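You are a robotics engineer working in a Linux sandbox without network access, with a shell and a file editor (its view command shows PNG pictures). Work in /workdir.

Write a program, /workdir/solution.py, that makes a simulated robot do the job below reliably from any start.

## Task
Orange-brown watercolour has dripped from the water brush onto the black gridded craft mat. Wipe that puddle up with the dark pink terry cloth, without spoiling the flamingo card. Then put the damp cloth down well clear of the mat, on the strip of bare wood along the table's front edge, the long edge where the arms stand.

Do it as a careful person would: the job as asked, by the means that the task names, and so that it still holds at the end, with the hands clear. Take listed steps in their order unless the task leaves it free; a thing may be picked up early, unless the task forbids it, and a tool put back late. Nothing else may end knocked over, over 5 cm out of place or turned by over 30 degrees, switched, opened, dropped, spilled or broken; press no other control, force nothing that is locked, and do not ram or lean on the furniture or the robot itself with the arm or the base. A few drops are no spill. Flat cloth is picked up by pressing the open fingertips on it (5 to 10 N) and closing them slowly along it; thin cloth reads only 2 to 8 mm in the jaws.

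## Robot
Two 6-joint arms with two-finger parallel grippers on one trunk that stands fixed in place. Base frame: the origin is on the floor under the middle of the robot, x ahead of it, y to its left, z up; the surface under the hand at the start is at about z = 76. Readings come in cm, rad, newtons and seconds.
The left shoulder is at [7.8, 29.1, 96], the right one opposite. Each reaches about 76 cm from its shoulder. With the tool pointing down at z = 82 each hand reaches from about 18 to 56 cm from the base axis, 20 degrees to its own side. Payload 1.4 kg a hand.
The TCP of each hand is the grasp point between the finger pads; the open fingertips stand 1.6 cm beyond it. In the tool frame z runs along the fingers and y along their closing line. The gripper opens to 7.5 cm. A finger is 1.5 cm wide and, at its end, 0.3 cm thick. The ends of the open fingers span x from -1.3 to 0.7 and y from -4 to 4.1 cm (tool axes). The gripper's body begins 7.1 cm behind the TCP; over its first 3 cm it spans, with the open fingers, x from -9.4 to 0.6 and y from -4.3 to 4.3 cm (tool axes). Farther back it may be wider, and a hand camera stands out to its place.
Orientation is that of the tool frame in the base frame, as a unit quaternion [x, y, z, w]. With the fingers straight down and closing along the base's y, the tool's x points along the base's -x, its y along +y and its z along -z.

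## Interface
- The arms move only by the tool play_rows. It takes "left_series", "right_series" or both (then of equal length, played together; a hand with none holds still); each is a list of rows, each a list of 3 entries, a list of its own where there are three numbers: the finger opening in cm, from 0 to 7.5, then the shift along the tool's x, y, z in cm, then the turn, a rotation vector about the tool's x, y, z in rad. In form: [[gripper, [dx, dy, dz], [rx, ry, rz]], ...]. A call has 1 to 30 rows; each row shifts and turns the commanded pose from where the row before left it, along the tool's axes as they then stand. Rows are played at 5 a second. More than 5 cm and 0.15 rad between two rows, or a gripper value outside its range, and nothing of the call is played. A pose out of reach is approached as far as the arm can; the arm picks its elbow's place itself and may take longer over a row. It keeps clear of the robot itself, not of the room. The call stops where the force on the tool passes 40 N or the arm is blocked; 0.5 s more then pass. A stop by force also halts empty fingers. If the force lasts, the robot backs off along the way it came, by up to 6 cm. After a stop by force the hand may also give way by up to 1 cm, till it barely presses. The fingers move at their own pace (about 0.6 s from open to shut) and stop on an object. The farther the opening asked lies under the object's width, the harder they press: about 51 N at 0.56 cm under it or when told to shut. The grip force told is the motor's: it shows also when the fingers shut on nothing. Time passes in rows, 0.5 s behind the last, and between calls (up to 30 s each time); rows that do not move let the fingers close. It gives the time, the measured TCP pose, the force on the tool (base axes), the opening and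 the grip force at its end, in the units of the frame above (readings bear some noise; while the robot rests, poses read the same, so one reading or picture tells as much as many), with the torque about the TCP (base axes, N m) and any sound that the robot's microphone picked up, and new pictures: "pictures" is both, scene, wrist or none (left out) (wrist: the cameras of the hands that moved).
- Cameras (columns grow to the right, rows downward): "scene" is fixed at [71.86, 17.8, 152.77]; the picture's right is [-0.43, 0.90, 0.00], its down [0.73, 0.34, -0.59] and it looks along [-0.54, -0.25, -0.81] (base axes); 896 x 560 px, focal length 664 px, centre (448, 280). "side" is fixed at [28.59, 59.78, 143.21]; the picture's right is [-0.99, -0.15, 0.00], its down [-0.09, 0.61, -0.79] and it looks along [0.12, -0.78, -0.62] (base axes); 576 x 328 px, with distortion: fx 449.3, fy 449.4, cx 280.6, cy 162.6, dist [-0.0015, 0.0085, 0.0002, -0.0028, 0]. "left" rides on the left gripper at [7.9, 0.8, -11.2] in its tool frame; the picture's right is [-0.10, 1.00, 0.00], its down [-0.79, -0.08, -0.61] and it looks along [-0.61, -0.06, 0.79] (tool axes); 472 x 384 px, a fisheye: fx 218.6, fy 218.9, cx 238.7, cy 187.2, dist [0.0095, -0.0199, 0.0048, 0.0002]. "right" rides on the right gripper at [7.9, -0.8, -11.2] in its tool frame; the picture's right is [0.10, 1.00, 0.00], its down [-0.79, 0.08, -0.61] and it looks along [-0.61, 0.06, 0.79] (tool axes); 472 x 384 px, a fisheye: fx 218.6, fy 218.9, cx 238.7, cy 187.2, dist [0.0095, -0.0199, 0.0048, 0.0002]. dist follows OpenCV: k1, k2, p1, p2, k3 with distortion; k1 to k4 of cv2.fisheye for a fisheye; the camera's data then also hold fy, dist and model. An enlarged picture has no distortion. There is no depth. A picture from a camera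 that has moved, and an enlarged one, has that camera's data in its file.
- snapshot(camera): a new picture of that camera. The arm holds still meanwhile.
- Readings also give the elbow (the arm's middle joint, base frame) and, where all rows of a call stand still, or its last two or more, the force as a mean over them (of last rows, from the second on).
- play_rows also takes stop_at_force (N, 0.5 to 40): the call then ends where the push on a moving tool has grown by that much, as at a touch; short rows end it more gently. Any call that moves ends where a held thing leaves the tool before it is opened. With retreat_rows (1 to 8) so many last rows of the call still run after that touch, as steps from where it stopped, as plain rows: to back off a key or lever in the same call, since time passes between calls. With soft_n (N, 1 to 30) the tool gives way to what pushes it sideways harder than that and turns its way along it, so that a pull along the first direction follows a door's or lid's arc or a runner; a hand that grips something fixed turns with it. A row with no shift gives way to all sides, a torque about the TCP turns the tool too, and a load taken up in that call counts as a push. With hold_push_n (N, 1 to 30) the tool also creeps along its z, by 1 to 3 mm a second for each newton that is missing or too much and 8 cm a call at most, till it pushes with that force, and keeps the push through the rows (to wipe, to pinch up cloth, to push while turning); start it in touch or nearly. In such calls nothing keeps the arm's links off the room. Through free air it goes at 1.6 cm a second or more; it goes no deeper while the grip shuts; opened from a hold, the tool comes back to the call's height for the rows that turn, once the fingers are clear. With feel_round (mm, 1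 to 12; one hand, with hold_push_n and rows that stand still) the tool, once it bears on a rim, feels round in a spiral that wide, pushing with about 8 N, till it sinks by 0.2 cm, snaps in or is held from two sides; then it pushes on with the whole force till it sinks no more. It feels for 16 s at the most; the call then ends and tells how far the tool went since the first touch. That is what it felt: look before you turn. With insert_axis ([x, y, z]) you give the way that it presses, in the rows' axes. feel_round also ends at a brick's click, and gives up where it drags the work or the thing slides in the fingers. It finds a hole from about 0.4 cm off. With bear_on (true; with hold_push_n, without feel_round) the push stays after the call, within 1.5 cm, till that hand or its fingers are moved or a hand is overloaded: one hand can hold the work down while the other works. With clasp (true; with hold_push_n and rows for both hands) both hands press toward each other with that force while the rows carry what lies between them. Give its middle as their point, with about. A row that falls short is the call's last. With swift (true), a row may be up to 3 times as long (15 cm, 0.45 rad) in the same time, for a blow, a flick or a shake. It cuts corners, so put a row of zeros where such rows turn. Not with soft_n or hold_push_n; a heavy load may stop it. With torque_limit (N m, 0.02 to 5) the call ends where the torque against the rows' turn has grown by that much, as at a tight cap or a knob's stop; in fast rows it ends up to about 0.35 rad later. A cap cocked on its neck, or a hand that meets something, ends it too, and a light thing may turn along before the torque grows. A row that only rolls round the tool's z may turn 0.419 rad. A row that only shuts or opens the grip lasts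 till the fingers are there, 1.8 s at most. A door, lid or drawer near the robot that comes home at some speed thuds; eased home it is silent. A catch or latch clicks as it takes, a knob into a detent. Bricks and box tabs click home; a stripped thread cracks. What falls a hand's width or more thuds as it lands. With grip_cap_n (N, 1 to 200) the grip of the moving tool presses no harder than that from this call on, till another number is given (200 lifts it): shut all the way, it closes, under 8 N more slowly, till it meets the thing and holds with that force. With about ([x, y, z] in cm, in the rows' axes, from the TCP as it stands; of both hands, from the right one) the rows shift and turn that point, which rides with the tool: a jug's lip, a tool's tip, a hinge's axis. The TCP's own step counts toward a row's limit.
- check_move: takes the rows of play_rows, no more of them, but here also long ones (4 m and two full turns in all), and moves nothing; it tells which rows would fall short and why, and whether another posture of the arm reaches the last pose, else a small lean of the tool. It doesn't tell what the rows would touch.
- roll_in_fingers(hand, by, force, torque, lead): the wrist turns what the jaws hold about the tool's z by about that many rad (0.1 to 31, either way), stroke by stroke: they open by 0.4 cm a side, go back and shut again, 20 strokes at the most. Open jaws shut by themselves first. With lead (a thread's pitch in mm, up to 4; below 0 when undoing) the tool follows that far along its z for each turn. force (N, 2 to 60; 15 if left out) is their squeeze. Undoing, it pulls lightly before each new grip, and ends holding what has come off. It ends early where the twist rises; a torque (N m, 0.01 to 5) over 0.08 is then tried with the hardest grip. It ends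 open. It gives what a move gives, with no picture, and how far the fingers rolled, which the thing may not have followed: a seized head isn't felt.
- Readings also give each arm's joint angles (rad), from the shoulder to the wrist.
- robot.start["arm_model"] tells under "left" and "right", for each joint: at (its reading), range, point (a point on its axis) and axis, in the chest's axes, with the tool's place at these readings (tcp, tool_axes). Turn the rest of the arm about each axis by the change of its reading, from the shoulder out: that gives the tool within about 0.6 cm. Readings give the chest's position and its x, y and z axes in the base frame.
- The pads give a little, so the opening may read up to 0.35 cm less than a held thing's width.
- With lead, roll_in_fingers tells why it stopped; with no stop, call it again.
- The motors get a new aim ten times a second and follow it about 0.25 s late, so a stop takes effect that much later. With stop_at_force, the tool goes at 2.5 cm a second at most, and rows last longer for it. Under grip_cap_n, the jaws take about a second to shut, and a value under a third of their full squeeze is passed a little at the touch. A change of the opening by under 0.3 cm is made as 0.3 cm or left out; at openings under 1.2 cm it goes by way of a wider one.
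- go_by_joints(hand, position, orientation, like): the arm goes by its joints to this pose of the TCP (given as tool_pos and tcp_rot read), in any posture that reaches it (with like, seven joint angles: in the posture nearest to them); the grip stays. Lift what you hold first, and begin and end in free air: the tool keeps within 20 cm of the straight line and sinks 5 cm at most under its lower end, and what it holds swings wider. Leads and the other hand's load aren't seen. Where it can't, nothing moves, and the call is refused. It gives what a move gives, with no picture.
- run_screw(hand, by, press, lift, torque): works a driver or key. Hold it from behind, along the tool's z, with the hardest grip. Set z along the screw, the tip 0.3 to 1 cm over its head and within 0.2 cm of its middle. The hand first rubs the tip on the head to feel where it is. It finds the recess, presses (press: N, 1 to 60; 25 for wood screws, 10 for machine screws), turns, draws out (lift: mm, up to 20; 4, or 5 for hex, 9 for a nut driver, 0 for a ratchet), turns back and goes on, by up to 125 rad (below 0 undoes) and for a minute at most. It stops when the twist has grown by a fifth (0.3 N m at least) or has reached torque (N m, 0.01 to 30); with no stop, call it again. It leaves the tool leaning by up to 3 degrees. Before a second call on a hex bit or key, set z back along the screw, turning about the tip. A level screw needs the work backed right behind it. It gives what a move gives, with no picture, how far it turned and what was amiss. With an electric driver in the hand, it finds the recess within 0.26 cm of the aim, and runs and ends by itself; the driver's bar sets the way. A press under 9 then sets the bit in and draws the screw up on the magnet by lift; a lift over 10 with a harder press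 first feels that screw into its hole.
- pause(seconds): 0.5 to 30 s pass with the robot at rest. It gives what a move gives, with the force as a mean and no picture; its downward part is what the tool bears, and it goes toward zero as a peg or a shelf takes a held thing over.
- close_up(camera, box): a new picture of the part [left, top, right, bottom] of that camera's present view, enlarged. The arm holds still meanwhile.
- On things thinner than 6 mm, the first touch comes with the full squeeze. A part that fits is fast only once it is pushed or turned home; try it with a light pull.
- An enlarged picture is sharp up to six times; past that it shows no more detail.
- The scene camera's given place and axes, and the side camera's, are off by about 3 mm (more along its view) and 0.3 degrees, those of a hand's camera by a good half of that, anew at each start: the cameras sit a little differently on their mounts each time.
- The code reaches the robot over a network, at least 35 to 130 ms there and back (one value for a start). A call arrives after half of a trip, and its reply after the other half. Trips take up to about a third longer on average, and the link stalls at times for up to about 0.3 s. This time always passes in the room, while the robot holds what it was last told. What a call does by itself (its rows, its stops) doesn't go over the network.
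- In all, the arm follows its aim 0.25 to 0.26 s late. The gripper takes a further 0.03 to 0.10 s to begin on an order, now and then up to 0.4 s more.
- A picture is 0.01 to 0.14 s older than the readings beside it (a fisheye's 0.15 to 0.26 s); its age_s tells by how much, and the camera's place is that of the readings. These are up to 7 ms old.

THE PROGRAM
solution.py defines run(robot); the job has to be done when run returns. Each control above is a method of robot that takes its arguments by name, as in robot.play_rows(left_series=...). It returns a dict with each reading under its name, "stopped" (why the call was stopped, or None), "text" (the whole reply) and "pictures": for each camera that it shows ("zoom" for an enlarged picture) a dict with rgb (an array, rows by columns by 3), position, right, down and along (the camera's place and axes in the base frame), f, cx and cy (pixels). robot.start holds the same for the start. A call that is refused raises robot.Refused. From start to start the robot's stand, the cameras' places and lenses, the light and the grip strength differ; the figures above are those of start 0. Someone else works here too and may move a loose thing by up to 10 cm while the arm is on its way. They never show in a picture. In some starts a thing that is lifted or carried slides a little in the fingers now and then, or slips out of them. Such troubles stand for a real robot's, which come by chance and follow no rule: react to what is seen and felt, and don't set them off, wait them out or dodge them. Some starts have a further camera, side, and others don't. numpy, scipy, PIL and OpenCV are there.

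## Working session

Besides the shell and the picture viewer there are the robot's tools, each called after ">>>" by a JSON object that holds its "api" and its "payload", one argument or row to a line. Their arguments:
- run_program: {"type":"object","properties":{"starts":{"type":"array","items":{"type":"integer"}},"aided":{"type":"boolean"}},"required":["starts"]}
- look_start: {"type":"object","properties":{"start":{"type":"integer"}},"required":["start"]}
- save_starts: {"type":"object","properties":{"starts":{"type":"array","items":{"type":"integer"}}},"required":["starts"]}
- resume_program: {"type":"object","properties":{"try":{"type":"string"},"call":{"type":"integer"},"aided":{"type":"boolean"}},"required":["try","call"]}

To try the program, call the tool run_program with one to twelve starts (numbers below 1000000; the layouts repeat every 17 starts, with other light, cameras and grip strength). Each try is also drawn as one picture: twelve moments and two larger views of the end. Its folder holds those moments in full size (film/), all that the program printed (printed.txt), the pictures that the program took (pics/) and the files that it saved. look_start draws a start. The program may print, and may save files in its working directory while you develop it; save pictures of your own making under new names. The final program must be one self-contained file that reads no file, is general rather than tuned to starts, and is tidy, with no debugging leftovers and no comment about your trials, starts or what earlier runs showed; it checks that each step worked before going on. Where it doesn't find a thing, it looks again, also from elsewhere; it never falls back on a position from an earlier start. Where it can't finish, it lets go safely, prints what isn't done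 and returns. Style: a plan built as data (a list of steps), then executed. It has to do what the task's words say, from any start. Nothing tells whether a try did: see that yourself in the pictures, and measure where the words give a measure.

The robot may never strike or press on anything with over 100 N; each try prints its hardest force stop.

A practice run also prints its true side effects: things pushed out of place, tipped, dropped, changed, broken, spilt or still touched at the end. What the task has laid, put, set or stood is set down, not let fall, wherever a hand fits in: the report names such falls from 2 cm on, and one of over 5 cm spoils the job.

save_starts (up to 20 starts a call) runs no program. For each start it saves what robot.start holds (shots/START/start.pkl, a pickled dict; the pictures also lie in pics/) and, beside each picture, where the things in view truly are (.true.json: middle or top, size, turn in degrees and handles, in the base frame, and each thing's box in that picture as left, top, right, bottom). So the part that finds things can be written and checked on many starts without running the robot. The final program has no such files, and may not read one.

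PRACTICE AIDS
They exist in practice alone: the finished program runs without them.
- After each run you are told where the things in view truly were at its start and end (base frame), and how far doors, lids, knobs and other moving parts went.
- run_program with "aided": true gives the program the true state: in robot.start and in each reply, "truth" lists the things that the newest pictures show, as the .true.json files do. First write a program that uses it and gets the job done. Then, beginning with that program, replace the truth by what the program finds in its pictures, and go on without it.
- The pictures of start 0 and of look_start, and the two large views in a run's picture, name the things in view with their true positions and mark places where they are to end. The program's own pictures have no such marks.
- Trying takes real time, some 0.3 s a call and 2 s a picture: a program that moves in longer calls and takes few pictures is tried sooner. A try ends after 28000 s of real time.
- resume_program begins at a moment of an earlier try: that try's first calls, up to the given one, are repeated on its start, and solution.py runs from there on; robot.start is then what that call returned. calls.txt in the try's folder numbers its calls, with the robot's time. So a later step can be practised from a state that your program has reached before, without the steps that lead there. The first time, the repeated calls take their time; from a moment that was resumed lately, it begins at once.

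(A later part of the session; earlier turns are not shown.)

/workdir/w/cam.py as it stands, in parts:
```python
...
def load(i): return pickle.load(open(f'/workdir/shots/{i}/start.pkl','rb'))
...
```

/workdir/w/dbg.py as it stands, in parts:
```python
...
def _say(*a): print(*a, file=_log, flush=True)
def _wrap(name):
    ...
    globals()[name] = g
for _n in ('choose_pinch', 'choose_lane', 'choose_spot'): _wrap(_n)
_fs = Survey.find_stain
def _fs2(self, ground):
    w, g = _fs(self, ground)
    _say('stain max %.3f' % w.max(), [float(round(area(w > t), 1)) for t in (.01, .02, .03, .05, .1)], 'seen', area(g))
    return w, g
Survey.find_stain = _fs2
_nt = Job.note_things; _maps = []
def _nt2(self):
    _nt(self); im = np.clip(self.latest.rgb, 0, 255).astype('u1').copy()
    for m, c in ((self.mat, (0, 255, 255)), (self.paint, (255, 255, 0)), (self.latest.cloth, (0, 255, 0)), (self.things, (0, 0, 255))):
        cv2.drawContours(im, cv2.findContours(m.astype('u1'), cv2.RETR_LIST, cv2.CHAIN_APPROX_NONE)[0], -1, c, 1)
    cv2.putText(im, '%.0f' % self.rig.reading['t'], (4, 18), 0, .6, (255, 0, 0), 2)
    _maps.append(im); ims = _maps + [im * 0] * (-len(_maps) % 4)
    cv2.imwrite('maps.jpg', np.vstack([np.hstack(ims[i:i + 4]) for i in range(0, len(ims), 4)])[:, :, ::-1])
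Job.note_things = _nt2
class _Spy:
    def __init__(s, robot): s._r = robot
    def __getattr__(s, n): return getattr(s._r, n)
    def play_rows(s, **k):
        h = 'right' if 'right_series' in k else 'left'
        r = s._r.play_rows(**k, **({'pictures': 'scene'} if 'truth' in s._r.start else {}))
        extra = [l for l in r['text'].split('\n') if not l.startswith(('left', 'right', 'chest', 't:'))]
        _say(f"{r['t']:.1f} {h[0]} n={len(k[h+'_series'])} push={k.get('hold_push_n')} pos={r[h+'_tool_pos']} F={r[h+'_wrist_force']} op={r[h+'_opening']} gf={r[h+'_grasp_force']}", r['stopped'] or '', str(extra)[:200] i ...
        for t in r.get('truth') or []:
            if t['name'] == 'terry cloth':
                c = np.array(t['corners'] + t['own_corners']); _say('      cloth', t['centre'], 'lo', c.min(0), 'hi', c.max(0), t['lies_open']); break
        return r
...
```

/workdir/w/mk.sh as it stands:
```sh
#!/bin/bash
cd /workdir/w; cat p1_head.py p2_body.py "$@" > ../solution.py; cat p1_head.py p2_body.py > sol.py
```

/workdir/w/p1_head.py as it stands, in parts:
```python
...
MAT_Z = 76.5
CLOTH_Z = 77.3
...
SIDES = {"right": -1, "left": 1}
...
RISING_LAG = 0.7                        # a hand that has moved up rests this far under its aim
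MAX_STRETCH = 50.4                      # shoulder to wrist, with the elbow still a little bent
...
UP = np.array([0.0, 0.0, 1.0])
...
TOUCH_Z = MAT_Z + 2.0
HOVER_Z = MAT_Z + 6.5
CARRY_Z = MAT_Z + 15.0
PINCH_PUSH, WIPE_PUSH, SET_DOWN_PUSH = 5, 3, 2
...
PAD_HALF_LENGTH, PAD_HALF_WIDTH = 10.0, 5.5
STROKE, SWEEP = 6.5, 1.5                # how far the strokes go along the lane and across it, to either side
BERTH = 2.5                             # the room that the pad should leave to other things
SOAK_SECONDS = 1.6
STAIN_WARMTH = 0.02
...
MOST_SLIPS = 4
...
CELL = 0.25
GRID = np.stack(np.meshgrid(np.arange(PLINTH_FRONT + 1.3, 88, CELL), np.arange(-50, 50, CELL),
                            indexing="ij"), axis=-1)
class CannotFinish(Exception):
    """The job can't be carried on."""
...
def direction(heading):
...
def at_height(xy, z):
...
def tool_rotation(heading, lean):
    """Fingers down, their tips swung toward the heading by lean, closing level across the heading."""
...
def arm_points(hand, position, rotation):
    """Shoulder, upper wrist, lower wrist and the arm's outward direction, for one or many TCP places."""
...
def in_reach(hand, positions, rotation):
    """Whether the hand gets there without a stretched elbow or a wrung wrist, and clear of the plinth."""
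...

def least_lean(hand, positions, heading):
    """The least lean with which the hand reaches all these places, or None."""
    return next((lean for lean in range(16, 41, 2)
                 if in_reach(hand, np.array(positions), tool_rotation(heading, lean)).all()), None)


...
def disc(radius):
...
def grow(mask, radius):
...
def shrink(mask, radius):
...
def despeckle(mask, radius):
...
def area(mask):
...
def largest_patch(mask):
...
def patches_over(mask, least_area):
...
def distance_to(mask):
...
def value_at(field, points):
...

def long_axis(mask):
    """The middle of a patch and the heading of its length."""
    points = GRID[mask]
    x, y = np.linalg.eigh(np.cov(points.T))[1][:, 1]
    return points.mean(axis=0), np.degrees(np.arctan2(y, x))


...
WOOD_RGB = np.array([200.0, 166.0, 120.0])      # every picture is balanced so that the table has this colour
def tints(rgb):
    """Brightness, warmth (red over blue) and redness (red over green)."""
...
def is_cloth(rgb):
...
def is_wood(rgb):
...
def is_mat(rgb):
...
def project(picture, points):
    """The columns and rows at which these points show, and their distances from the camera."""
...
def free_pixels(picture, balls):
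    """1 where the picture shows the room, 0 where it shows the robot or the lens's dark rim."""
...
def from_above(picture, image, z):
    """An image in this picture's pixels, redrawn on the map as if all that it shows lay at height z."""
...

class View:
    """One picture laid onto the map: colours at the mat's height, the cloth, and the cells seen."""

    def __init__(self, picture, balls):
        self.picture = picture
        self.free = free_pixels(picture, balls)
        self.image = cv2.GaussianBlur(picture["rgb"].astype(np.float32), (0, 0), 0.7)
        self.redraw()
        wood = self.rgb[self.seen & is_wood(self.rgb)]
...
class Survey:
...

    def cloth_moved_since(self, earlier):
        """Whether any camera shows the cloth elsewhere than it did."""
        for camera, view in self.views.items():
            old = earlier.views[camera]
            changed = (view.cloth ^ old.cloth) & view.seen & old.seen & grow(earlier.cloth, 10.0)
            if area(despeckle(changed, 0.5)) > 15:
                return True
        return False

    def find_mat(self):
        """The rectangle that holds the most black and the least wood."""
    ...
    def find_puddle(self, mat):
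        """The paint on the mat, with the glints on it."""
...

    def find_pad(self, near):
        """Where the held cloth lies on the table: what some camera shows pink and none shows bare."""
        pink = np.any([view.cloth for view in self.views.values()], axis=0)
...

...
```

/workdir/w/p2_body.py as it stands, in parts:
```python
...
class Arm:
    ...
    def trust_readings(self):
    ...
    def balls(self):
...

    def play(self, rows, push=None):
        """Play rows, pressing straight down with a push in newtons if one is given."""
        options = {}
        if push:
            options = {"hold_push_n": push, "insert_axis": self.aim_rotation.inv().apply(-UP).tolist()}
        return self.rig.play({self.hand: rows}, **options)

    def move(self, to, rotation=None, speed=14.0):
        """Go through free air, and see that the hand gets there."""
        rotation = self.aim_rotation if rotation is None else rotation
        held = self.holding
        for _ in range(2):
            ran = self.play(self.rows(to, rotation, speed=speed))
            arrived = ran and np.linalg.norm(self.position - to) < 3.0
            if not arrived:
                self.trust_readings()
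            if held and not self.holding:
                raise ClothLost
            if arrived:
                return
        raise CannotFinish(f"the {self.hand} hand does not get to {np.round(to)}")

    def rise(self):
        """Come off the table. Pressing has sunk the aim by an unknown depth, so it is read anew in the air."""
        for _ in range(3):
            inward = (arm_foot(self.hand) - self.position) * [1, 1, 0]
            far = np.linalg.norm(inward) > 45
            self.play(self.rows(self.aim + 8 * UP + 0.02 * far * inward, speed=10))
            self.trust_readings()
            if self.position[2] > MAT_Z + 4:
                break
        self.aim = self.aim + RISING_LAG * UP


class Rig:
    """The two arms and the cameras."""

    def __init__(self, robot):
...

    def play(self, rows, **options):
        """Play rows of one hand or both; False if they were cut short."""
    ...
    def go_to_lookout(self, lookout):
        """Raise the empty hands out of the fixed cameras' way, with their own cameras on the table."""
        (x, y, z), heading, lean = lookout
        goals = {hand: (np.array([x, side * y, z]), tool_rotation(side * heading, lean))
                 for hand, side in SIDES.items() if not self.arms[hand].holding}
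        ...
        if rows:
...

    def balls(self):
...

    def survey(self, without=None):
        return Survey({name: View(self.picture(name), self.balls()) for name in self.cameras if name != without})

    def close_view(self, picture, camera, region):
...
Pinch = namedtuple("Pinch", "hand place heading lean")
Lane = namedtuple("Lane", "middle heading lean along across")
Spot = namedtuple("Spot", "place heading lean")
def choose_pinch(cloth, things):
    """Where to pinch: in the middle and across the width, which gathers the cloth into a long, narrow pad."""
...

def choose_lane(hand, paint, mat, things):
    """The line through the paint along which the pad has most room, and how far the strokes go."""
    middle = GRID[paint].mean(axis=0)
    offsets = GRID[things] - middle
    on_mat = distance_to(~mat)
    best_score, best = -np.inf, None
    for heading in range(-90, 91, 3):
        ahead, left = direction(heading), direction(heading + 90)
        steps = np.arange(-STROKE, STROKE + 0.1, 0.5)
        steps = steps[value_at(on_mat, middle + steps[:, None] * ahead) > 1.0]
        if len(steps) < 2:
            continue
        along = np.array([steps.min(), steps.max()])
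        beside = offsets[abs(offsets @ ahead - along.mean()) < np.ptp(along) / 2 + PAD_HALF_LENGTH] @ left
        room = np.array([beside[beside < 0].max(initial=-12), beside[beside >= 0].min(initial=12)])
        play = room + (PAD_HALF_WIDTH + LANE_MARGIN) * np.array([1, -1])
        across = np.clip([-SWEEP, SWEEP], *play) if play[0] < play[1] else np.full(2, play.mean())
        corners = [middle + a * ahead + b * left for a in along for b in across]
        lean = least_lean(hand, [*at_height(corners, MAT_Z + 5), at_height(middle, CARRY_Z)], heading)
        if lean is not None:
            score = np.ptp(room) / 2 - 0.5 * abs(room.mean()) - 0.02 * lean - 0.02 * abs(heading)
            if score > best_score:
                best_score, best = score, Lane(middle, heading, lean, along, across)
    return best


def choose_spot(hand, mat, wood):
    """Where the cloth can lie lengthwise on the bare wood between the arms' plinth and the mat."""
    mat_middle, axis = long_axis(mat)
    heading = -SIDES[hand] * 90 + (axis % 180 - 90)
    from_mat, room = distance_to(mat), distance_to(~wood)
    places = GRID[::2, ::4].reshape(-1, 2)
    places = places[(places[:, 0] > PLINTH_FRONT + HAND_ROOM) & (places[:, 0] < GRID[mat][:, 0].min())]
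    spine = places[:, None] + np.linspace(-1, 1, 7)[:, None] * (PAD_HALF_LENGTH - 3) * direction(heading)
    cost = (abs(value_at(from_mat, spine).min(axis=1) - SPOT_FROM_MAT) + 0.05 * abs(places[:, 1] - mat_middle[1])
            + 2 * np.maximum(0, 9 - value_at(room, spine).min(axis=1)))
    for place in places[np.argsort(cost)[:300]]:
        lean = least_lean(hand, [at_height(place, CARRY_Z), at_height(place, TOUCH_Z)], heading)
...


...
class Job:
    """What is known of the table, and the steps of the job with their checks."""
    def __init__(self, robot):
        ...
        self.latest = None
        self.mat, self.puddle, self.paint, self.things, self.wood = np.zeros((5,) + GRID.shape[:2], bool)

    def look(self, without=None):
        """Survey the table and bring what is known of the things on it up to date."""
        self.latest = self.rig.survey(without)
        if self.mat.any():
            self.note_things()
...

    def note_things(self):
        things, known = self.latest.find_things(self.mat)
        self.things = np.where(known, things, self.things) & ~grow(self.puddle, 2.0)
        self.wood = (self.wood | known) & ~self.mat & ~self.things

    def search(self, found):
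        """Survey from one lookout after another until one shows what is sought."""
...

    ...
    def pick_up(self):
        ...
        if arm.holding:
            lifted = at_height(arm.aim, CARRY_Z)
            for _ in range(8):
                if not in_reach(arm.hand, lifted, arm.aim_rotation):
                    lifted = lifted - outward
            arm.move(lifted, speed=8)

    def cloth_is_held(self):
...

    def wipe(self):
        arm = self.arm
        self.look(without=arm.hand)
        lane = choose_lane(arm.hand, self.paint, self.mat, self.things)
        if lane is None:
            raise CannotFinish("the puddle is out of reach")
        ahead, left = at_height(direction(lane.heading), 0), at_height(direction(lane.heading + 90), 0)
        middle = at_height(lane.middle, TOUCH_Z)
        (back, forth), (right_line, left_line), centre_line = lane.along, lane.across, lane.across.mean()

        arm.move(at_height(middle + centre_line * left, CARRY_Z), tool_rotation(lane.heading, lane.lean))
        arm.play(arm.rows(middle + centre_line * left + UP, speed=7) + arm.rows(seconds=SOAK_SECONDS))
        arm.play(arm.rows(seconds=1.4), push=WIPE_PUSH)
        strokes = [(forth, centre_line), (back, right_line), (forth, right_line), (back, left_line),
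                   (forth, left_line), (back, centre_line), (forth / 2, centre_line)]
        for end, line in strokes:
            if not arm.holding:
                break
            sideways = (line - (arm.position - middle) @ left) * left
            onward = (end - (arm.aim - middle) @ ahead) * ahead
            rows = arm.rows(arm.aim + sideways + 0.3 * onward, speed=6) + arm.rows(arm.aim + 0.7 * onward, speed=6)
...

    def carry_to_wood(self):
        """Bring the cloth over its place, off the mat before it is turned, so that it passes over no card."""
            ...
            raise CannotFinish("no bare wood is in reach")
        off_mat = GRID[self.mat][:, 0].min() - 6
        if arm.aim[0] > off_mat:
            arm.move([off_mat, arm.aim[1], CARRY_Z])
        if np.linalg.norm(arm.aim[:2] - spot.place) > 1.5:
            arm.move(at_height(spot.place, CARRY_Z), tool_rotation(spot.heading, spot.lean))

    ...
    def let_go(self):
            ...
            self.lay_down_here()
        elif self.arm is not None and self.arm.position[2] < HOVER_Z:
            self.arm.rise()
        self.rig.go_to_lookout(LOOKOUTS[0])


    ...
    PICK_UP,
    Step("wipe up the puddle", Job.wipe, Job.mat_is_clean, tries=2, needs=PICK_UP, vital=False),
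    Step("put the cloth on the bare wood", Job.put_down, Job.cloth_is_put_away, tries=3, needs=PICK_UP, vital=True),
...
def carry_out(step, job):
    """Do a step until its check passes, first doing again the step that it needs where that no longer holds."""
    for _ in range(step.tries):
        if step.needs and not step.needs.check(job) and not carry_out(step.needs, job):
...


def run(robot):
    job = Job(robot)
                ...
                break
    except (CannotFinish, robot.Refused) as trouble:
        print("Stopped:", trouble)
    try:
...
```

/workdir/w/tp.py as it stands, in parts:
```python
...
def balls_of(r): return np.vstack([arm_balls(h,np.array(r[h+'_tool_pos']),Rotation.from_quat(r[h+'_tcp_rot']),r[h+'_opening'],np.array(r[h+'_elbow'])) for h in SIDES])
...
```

View /workdir/w/t.png

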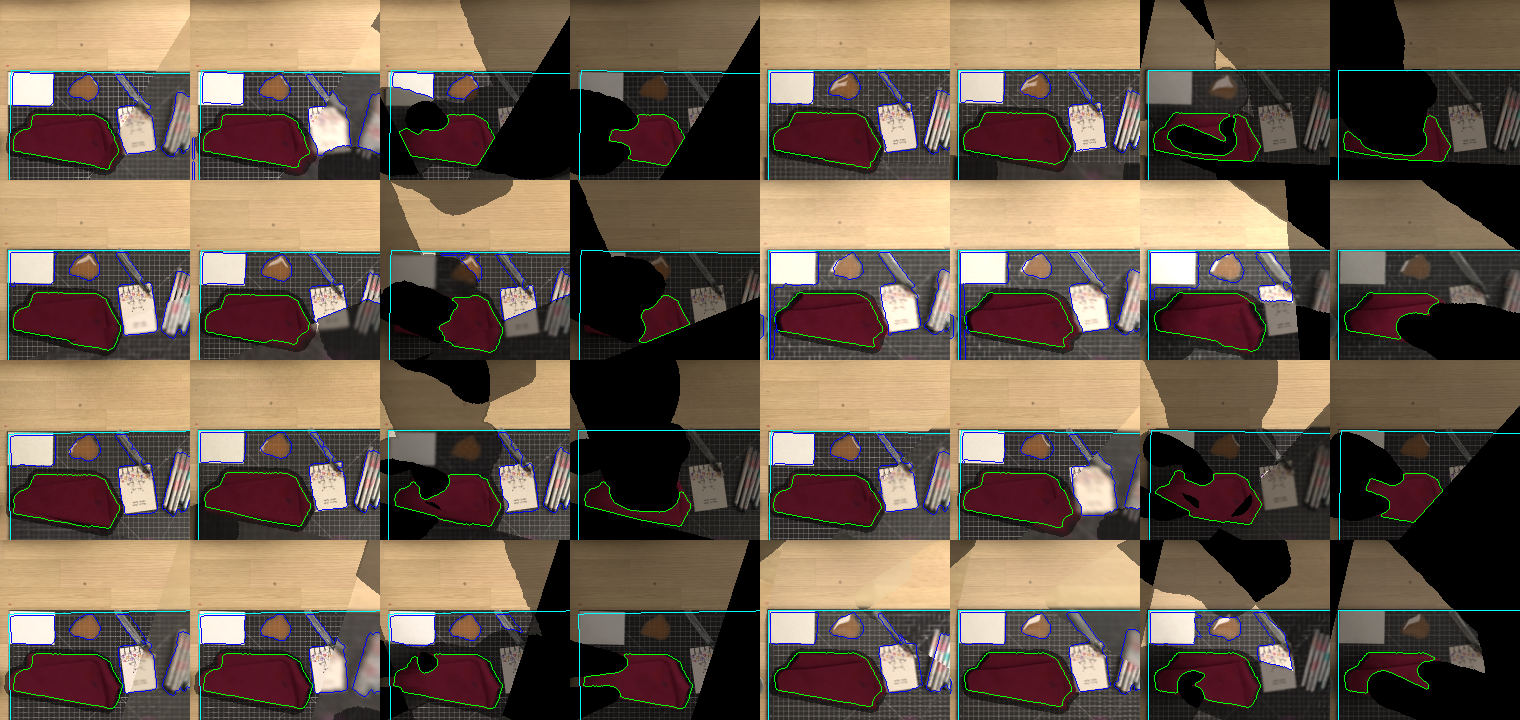

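```bash
cd /workdir/w; python3 - <<'E'
s=open('p1_head.py').read()
def rep(a,b):
    global s
    assert s.count(a)==1,a
    s=s.replace(a,b)
a=s.index('class View:'); b=s.index('    def cloth_moved_since')
s=s[:a]+'''def corrected(picture, change):
    """The picture with its camera turned (degrees about x, y, z) and shifted by these six numbers."""
    turn = Rotation.from_rotvec(change[:3], degrees=True)
    axes = {axis: turn.apply(picture[axis]) for axis in ("right", "down", "along")}
    return {**picture, **axes, "position": picture["position"] + change[3:]}


class View:
    """One picture laid onto the map: colours at the mat's height, the cloth, and the cells seen."""

    def __init__(self, picture, balls):
        self.picture = picture
        self.free = free_pixels(picture, balls)
        self.image = cv2.GaussianBlur(picture["rgb"].astype(np.float32), (0, 0), 0.7)
        self.redraw(np.zeros(6), np.ones(3))
        wood = self.rgb[self.seen & is_wood(self.rgb)]
        if len(wood) > 500:
            self.redraw(self.change, WOOD_RGB / np.median(wood, axis=0))

    def redraw(self, change, gain):
        """Draw the map with this correction of the camera's place and of its colours."""
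        self.change, self.gain = change, gain
        picture, image = corrected(self.picture, change), (self.image * gain).astype(np.float32)
        self.rgb = from_above(picture, image, MAT_Z)
        self.seen = shrink(from_above(picture, self.free, MAT_Z), 0.75)
        self.cloth = is_cloth(from_above(picture, image, CLOTH_Z))

    def align(self, rgb, seen):
        """Correct a hand camera's place, which is read some degrees off, so that it agrees with a map."""
        shared = shrink(self.seen & seen, 2.5)[::4, ::4]
        if shared.sum() < 600:
            return
        points = at_height(GRID[::4, ::4][shared], MAT_Z)

        def mismatch(change, warmth, wanted):
            columns, rows, _ = project(corrected(self.picture, change), points)
            found = ndimage.map_coordinates(warmth, [rows, columns], order=1, mode="nearest")
            return np.r_[found - wanted, 0.005 * change[:3], 0.03 * change[3:]]

        change = np.zeros(6)
        for blur in (5, 1.5):
            warmth, wanted = (cv2.GaussianBlur(tints(colours)[1].astype(float), (0, 0), blur)
                              for colours in (self.image * self.gain, rgb))
            change = least_squares(mismatch, change, args=(warmth, wanted[::4, ::4][shared]),
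                                   loss="soft_l1", f_scale=0.03, max_nfev=15, ftol=1e-4).x
        self.redraw(change, self.gain * rgb[::4, ::4][shared].mean(axis=0) / self.rgb[::4, ::4][shared].mean(axis=0))

    def find_things(self, mat):
        """Whatever lies on the mat or on the wood, the cloth aside, and the cells where that can be told."""
        plain = cv2.medianBlur(self.rgb, 5)
        known = shrink(self.seen, 0.5) & ~grow(despeckle(is_cloth(plain), 0.75), 1.0)
        bare = is_mat(plain * (known & mat)[..., None]) | (is_wood(plain) & ~mat)
        mat_edge = grow(mat, 1.0) & ~shrink(mat, 0.5)
        return known & ~bare & ~mat_edge, known


class Survey:
    """Several views joined into one map; each cell comes from the first view that sees it."""

    def __init__(self, views, earlier=None):
        self.views = views
        self.rgb = np.zeros(GRID.shape[:2] + (3,), np.float32)
        self.seen = np.zeros(GRID.shape[:2], bool)
        pink = np.zeros_like(self.seen)
        for camera, view in views.items():
            old = earlier and earlier.views.get(camera)
            if old and np.linalg.norm(view.picture["position"] - old.picture["position"]) < 0.3:
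                view.redraw(old.change, old.gain)
            elif camera in SIDES:
                view.align(self.rgb, self.seen)
            fresh = view.seen & ~self.seen
            self.rgb[fresh] = view.rgb[fresh]
            pink |= view.cloth & fresh
            self.seen |= fresh
        self.cloth = ndimage.binary_fill_holes(largest_patch(despeckle(shrink(grow(pink, 0.5), 0.5), 0.5)))
        self.plain = cv2.medianBlur(self.rgb, 5)

'''+s[b:]
rep('''def least_lean(''','''def nearest_in_reach(hand, position, rotation):
    """This place, drawn in toward the arm by as much as the elbow needs to stay bent."""
    for _ in range(20):
        shoulder, upper, _, outward = arm_points(hand, position, rotation)
        if np.linalg.norm(upper - shoulder) > MAX_STRETCH:
            position = position - 0.5 * outward
    return position


def least_lean(''')
rep('''def long_axis(mask):''','''def outline(mask):
    return GRID[mask & ~shrink(mask, CELL)][::2]


def long_axis(mask):''')
open('p1_head.py','w').write(s)

s=open('p2_body.py').read()
a=s.index('    def play(self, rows, push=None):'); b=s.index('class Rig:')
s=s[:a]+'''    def play(self, rows, push=None):
        """Play rows, pressing straight down with a push in newtons if one is given; False if cut short."""
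        options = {}
        if push:
            options = {"hold_push_n": push, "insert_axis": self.aim_rotation.inv().apply(-UP).tolist()}
        held = self.holding and rows[0][0] == 0
        ran = self.rig.play({self.hand: rows}, **options)
        if not ran:
            self.trust_readings()
        if held and not self.holding:
            raise ClothLost
        return ran

    def move(self, to, rotation=None, speed=14.0):
        """Go through free air, and see that the hand gets there."""
        rotation = self.aim_rotation if rotation is None else rotation
        for _ in range(2):
            if self.play(self.rows(to, rotation, speed=speed)) and np.linalg.norm(self.position - to) < 3.0:
                return
            self.trust_readings()
        raise CannotFinish(f"the {self.hand} hand does not get to {np.round(to)}")

    def rise(self):
        """Come straight off the table. Pressing has sunk the aim by an unknown depth, so it is read anew."""
        for _ in range(3):
            above = nearest_in_reach(self.hand, at_height(self.position, HOVER_Z + 1), self.aim_rotation)
            height = self.aim[2]
            self.play(self.rows(at_height(above, height + 4), speed=7) + self.rows(at_height(above, height + 8)))
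            self.trust_readings()
            if self.position[2] > MAT_Z + 4:
                break
        self.aim = self.aim + RISING_LAG * UP


'''+s[b:]
rep('''        (x, y, z), heading, lean = lookout
''','''        for arm in self.arms.values():
            if arm.position[2] < HOVER_Z and not arm.holding:
                arm.rise()
        (x, y, z), heading, lean = lookout
''')
rep('''    def survey(self, without=None):
        return Survey({name: View(self.picture(name), self.balls()) for name in self.cameras if name != without})
''','''    def views(self, without=None):
        return {name: View(self.picture(name), self.balls()) for name in self.cameras if name != without}
''')
rep('Lane = namedtuple("Lane", "middle heading lean along across")','Lane = namedtuple("Lane", "start heading lean ends")')
a=s.index('def choose_lane'); b=s.index('def choose_spot')
s=s[:a]+'''def choose_lane(hand, paint, mat, things):
    """The line over the paint along which the pad has most room, and the ends of the strokes along it."""
    middle = GRID[paint].mean(axis=0)
    room, on_mat = distance_to(things), distance_to(~mat)
    steps = np.arange(-STROKE, STROKE + 0.1, 0.5)
    best_cost, best = np.inf, None
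    for heading in range(-90, 91, 2):
        ahead, left = direction(heading), direction(heading + 90)
        inside = np.r_[0, steps[value_at(on_mat, middle + steps[:, None] * ahead) > 1.0]]
        back, forth = inside.min(), inside.max()
        spine = middle + np.arange(back - PAD_HALF_LENGTH, forth + PAD_HALF_LENGTH)[:, None] * ahead
        ends = [middle + along * ahead + across * left for across in (0, -SWEEP, SWEEP) for along in (forth, back)]
        lean = least_lean(hand, [*at_height(ends, MAT_Z + 5), at_height(middle, CARRY_Z)], heading)
        if lean is None:
            continue
        for offset in np.arange(-4, 4.1, 0.25):
            flanks = [spine + (offset + side * PAD_HALF_WIDTH) * left for side in (-1, 1)]
            crowding = np.exp(-value_at(room, [*flanks, spine + offset * left]) / 1.5).sum()
            cost = crowding + 0.02 * offset ** 2 + 0.01 * lean
            if cost < best_cost:
                best_cost, best = cost, Lane(middle + offset * left, heading, lean, ends)
    return best


def choose_stroke(pad, things, wanted):
    """The shift nearest to the wanted one on which the pad, as it now lies, keeps clear of all things."""
    steps = np.arange(-5, 5.1, 0.25)
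    shifts = wanted + np.stack(np.meshgrid(steps, steps), axis=-1).reshape(-1, 2)
    room, rim = distance_to(things), outline(pad)
    cost = np.linalg.norm(shifts - wanted, axis=1) + 2 * abs((shifts - wanted) @ wanted) / np.linalg.norm(wanted)
    for share in (0.25, 0.5, 0.75, 1.0):
        least_room = value_at(room, rim + share * shifts[:, None]).min(axis=1, initial=BERTH)
        cost += 2 * share * (BERTH - least_room) ** 2
    return shifts[np.argmin(cost)]


'''+s[b:]
rep('''        self.latest = self.rig.survey(without)
''','''        self.latest = Survey(self.rig.views(without), self.latest)
''')
rep('''        self.things = np.where(known, things, self.things) & ~grow(self.puddle, 2.0)
''','''        self.things = (self.things | things) & ~grow(self.puddle | self.paint, 2.0)
''')
rep('''    def search(self, found):''','''    def obstacles(self):
        """The things, with a wider berth round thin ones, which roll at a touch."""
        thin = patches_over(despeckle(self.things & ~despeckle(self.things, 2.0), 0.25), 3.0)
        return self.things | grow(thin, 1.0)

    def search(self, found):''')
rep('''            lifted = at_height(arm.aim, CARRY_Z)
            for _ in range(8):
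                if not in_reach(arm.hand, lifted, arm.aim_rotation):
                    lifted = lifted - outward
            arm.move(lifted, speed=8)
''','''            self.lift()

    def lift(self):
        arm = self.arm
        arm.move(nearest_in_reach(arm.hand, at_height(arm.aim, CARRY_Z), arm.aim_rotation), speed=8)
''')
a=s.index('    def wipe(self):'); b=s.index('    def carry_to_wood')
s=s[:a]+'''    def wipe(self):
        arm = self.arm
        self.look(without=arm.hand)
        lane = choose_lane(arm.hand, self.paint, self.mat, self.obstacles())
        if lane is None:
            raise CannotFinish("the puddle is out of reach")
        arm.move(at_height(lane.start, CARRY_Z), tool_rotation(lane.heading, lane.lean))
        arm.play(arm.rows(at_height(lane.start, TOUCH_Z + 0.5), speed=7) + arm.rows(seconds=SOAK_SECONDS))
        arm.play(arm.rows(seconds=1.4), push=WIPE_PUSH)
        for end in [*lane.ends, (lane.start + lane.ends[0]) / 2]:
            here = arm.position[:2]
            pad = Survey(self.rig.views(without=arm.hand), self.latest).find_pad(near=here)
            goal = here + choose_stroke(pad, self.obstacles(), end - here)
            if not arm.play(arm.rows(at_height(goal, arm.aim[2]), speed=6)):
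                break
        arm.rise()
        self.lift()
        self.carry_to_wood()

'''+s[b:]
rep("GRID[self.mat][:, 0].min() - 6","GRID[self.mat][:, 0].min() - 8")
rep('''            arm.move([off_mat, arm.aim[1], CARRY_Z])
''','''            arm.move([off_mat, arm.aim[1], CARRY_Z])
''')
rep('''        elif self.arm is not None and self.arm.position[2] < HOVER_Z:
            self.arm.rise()
''','')
rep("Job.mat_is_clean, tries=2","Job.mat_is_clean, tries=3")
a=s.index('    for _ in range(step.tries):'); b=s.index('def run(robot)')
s=s[:a]+'''    failures = slips = 0
    while failures < step.tries and slips <= MOST_SLIPS:
        if step.needs and not step.needs.check(job) and not carry_out(step.needs, job):
            raise CannotFinish(f"could not {step.needs.name}")
        try:
            step.action(job)
        except ClothLost:
            print("The cloth slipped out of the fingers.")
            slips += 1
            continue
        if step.check(job):
            return True
        failures += 1
    return False


'''+s[b:]
rep('''    except (CannotFinish, robot.Refused) as trouble:
        print("The hands''','''    except (CannotFinish, ClothLost, robot.Refused) as trouble:
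        print("The hands''')
open('p2_body.py','w').write(s)

s=open('dbg.py').read()
rep("('choose_pinch', 'choose_lane', 'choose_spot'): _wrap(_n)","""('choose_pinch', 'choose_lane', 'choose_spot'): _wrap(_n)
_fp = Survey.find_pad; _last = {}; _pads = []; _keep = []
def _fp2(self, near):
    _last.update(s=self, near=near); return _fp(self, near)
Survey.find_pad = _fp2
_cs = choose_stroke
def choose_stroke(pad, things, *a):
    r = _cs(pad, things, *a); near = _last['near']
    room = distance_to(things)[pad].min() if pad.any() else -1
    _say('stroke from', near, 'wanted', a[0], 'chosen', r, 'room %.1f' % room, 'pad area', area(pad), GRID[pad].min(0) if pad.any() else '', GRID[pad].max(0) if pad.any() else '')
    im = cv2.resize(np.clip(_last['s'].rgb, 0, 255).astype('u1'), None, fx=2, fy=2)
    for m, c in ((pad, (0, 255, 0)), (things, (0, 0, 255))):
        cv2.drawContours(im, [2 * k for k in cv2.findContours(m.astype('u1'), cv2.RETR_LIST, cv2.CHAIN_APPROX_NONE)[0]], -1, c, 1)
    px = lambda p: tuple(int(v) for v in ((p - GRID[0, 0]) / CELL * 2)[::-1])
    cv2.arrowedLine(im, px(near), px(near + r), (255, 255, 0), 1)
    j, i = _last.setdefault('corner', px(near - [14, 14]))
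    im = im[i:i + 288, j:j + 224].copy(); cv2.putText(im, '%.1f' % room, (4, 18), 0, .6, (255, 0, 0), 2)
    _pads.append(im); ims = _pads + [im * 0] * (-len(_pads) % 7)
    cv2.imwrite('pads.jpg', np.vstack([np.hstack(ims[i:i + 7]) for i in range(0, len(ims), 7)])[:, :, ::-1])
    return r""")
rep("        extra = [","        _keep.append({k_: v for k_, v in r.items() if k_ not in ('pictures', 'arm_model')}); pickle.dump(_keep, open('readings.pkl', 'wb'))\n        extra = [")
open('dbg.py','w').write(s)
E
./mk.sh dbg.py
cat > tc.py <<'E'
from tp import balls_of,glob,pickle,time
from sol import *
np.set_printoptions(precision=1, suppress=True, linewidth=200)
for f in sorted(glob.glob('../runs/006*/looks.pkl')):
    _,r,r2=pickle.load(open(f,'rb')); b=balls_of(r)
    S=Survey({c:View(r['pictures'][c],b) for c in ('scene','side','right','left')})
    J=Job.__new__(Job)
    mat=S.find_mat(); pud=S.find_puddle(mat); th,known=S.find_things(mat); th&=~grow(pud,2); J.things=th; th=J.obstacles()
    t=time.process_time(); p=choose_pinch(S.cloth,th); t1=time.process_time(); l=choose_lane(p.hand,pud,mat,th); t2=time.process_time(); s=choose_spot(p.hand,mat,known&~mat&~th)
    d=GRID-l.start; pad=(abs(d@direction(l.heading))<10)&(abs(d@direction(l.heading+90)-1.5)<5.5)
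    t3=time.process_time(); k=choose_stroke(pad,th,l.ends[0]-l.start)
    print(f[17:19],*p,'|',*l[:3],l.ends[0],l.ends[1],'|',s.place,round(s.heading),s.lean,'t %.2f %.2f %.2f'%(t1-t,t2-t1,time.process_time()-t3),k)
E
python3 tc.py
```

```text
17 right [54.  -1.5] 85 32 | [41.6  1.9] -2 18 [48.1  2.2] [38.1  2.5] | [23.5  8. ] 89 16 t 0.19 0.09 0.03 [ 6.5 -1.7]
18 right [54.5 -6.5] 85 24 | [41.7 -2.8] -4 16 [48.3 -3. ] [38.3 -2.3] | [23.5  3. ] 90 16 t 0.19 0.09 0.03 [ 6.5 -1.7]
19 right [59.5 -2. ] 60 36 | [46.6  1.5] -2 28 [53.1  1.5] [43.1  1.9] | [27.5  8. ] 90 16 t 0.20 0.11 0.03 [ 6.5 -1.7]
20 right [53.5 -2.5] 85 28 | [41.   1.7] -2 16 [47.5  1.3] [37.5  1.6] | [23.5  7. ] 90 16 t 0.20 0.08 0.03 [ 6.2 -2. ]
21 right [54.5 -6.5] 85 24 | [41.6 -2.9] -2 16 [48.2 -2.9] [38.7 -2.6] | [23.5  3. ] 91 16 t 0.19 0.09 0.03 [ 4.5 -4.5]
22 right [59.5 -2. ] 60 36 | [47.1  1.7] -2 32 [53.6  2. ] [43.6  2.3] | [27.5  8. ] 89 16 t 0.19 0.12 0.03 [ 6.5 -1.7]
23 right [54.5 -1.5] 85 32 | [42.   1.6] -2 20 [48.5  2.1] [39.1  2.5] | [23.5  8. ] 91 16 t 0.19 0.09 0.03 [ 6.5 -1.5]
24 right [54. -7.] 85 24 | [41.4 -3.1] -4 16 [47.9 -3.5] [38.4 -2.9] | [23.5  3. ] 90 16 t 0.19 0.08 0.03 [ 4.  -4.7]
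```

```bash
cd /workdir/w; cat > tq.py <<'E'
from tp import *
for f in sorted(glob.glob('../runs/006*/looks.pkl')):
    r=pickle.load(open(f,'rb'))[1]; b=balls_of(r)
    S=Survey({c:View(r['pictures'][c],b) for c in ('scene','side','right','left')})
    mat=S.find_mat(); th,known=S.find_things(mat)
    cs={t['name']:np.array(t.get('centre',t.get('top')))[:2] for t in r['truth'] if 'card' in t['name']}
    w=cs['blank white card']; out=[]
    for c,v in S.views.items():
        t,k=v.find_things(mat); inner=shrink(t,1.25); g=v.rgb[...,1]
        con=1-g/np.maximum(cv2.morphologyEx(g,cv2.MORPH_CLOSE,disc(1.0)),1)
        for p in (w,w+[10,26]):
            m=inner&(np.linalg.norm(GRID-p,axis=-1)<7)
            out.append('%2.0f/%2.0f'%(area(m&(con>0.06)),area(m)))
        out.append('|')
    print(f[17:19],*out)
E
python3 tq.py
```

```text
17  0/49  0/ 0 |  0/45 15/51 |  0/40  7/54 |  0/45 16/59 |
18  0/47 18/49 |  0/48 13/45 |  0/41  8/59 |  0/48 17/56 |
19  0/48 14/24 |  0/56 16/60 |  0/39  2/21 |  0/47 11/65 |
20  0/52 15/48 |  0/64 15/42 |  0/53  3/59 |  0/64 12/60 |
21  0/43 17/48 |  0/51 19/57 |  0/37  9/62 |  0/46 12/62 |
22  0/50  0/ 0 |  0/43 17/50 |  0/45  4/58 |  0/47 14/59 |
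23  0/45  5/ 8 |  0/41 15/51 |  0/38  3/62 |  0/42 17/59 |
24  0/50 17/49 |  0/47 19/57 |  0/49  4/68 |  0/54 14/61 |
```

```bash
cd /workdir/w; python3 - <<'E'
s=open('p1_head.py').read()
def rep(a,b):
    global s
    assert s.count(a)==1,a
    s=s.replace(a,b)
rep('''        """Whatever lies on the mat or on the wood, the cloth aside, and the cells where that can be told."""
''','''        """The things on the mat and the wood, the cloth aside, the print on them, and where both can be told."""
''')
rep('''        return known & ~bare & ~mat_edge, known
''','''        things = known & ~bare & ~mat_edge
        green = self.rgb[..., 1]
        inked = green < 0.94 * cv2.morphologyEx(green, cv2.MORPH_CLOSE, disc(1.0))
        return things, shrink(things, 1.25) & inked, known
''')
a=s.index('    def find_things(self, mat):',s.index('class Survey')); b=s.index('    def find_pad')
s=s[:a]+'''    def find_things(self, mat):
        """The things and the print that at least half of the cameras agree on, where two or more can tell."""
        things, printed, voters = np.sum([view.find_things(mat) for view in self.views.values()], axis=0)
        known = voters >= 2
        things = patches_over(despeckle(known & (2 * things >= voters), 0.25), 3.0)
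        return things, patches_over(things & (2 * printed >= voters), 0.5), known

'''+s[b:]
rep('''BERTH = 2.5                             # the room that the pad should leave to other things
''','''BERTH, EXTRA_BERTH = 2.0, 1.0           # the room that the pad should leave to things, and more to delicate ones
''')
rep('''            old = earlier and earlier.views.get(camera)
            if old and np.linalg.norm(view.picture["position"] - old.picture["position"]) < 0.3:
                view.redraw(old.change, old.gain)
            elif camera in SIDES:
                view.align(self.rgb, self.seen)
''','''            if camera in SIDES:
                old = earlier and earlier.views.get(camera)
                if old and np.linalg.norm(view.picture["position"] - old.picture["position"]) < 0.3:
                    view.redraw(old.change, old.gain)
                else:
                    view.align(self.rgb, self.seen)
''')
open('p1_head.py','w').write(s)
s=open('p2_body.py').read()
rep('''        self.mat, self.puddle, self.paint, self.things, self.wood = np.zeros((5,) + GRID.shape[:2], bool)
''','''        self.mat = self.wood = self.puddle = self.paint = self.things = self.printed = np.zeros(GRID.shape[:2], bool)
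''')
rep('''        things, known = self.latest.find_things(self.mat)
''','''        things, printed, known = self.latest.find_things(self.mat)
        self.printed = self.printed | printed
''')
rep('''        """The things, with a wider berth round thin ones, which roll at a touch."""
''','''        """The things, with a wider berth round the printed card and round thin things, which roll at a touch."""
''')
rep('''        return self.things | grow(thin, 1.0)
''','''        delicate = ndimage.binary_propagation(thin | self.printed, mask=self.things)
        return self.things | grow(delicate, EXTRA_BERTH)
''')
a=s.index('def choose_stroke'); b=s.index('def choose_spot')
s=s[:a]+'''def choose_stroke(pad, things, wanted, heading):
    """The shift nearest to the wanted one on which the pad, as it now lies, keeps or gains its berth."""
    steps = np.arange(-4, 4.1, 0.25)
    changes = np.stack(np.meshgrid(steps, steps), axis=-1).reshape(-1, 2)
    room, rim = distance_to(things), outline(pad)
    room_now = value_at(room, rim).min(initial=BERTH)
    cost = np.linalg.norm(changes, axis=1) + abs(changes @ direction(heading))
    for share in (0.25, 0.5, 0.75, 1.0):
        least_room = value_at(room, rim + share * (wanted + changes[:, None])).min(axis=1, initial=BERTH)
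        cost += 3 * np.maximum(0, room_now + share * (BERTH - room_now) - least_room) ** 2
    return wanted + changes[np.argmin(cost)]


'''+s[b:]
rep("self.obstacles(), end - here)","self.obstacles(), end - here, lane.heading)")
open('p2_body.py','w').write(s)
E
./mk.sh dbg.py
sed -i 's/th,known=S.find_things(mat)/th,J.printed,known=S.find_things(mat)/; s/l.ends\[0\]-l.start)/l.ends[0]-l.start,l.heading)/' tc.py; python3 tc.py; python3 -c "
from sol import *
z=np.zeros(GRID.shape[:2],bool); print(choose_stroke(z,z,np.array([3.,0]),0))"
```

```text
17 right [54.  -1.5] 85 32 | [41.6  1.9] -6 18 [48.1  1.7] [38.6  2.7] | [23.5  8. ] 89 16 t 0.19 0.09 0.02 [ 6.3 -2.4]
18 right [54.5 -6.5] 85 24 | [41.7 -3. ] -6 16 [48.2 -3.2] [38.3 -2.1] | [23.5  3. ] 90 16 t 0.19 0.09 0.02 [ 6.  -2.2]
19 right [59.5 -2. ] 60 36 | [46.5  1.3] -6 30 [53.   1.1] [43.1  2.1] | [27.5  8. ] 90 16 t 0.20 0.12 0.02 [ 6.3 -1.9]
20 right [53.5 -2.5] 85 28 | [41.1  2.2] -4 16 [47.5  1. ] [37.5  1.7] | [23.5  7. ] 90 16 t 0.20 0.09 0.02 [ 3.2 -3.5]
21 right [54.5 -6.5] 85 24 | [41.7 -2.7] -6 16 [48.1 -3.3] [38.7 -2.3] | [23.5  3. ] 91 16 t 0.20 0.09 0.02 [ 5.5 -2.4]
22 right [59.5 -2. ] 60 36 | [47.1  1.7] -6 32 [53.6  1.5] [43.6  2.5] | [27.5  8. ] 89 16 t 0.19 0.13 0.02 [ 6.3 -2.4]
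23 right [54.5 -1.5] 85 32 | [42.   1.6] -4 20 [48.5  1.9] [39.1  2.6] | [23.5  8. ] 91 16 t 0.20 0.10 0.02 [ 6.3 -2.5]
24 right [54. -7.] 85 24 | [41.4 -3.1] -6 16 [47.9 -3.8] [38.4 -2.8] | [23.5  3. ] 90 16 t 0.19 0.09 0.02 [ 6.2 -2.2]
[3. 0.]
```

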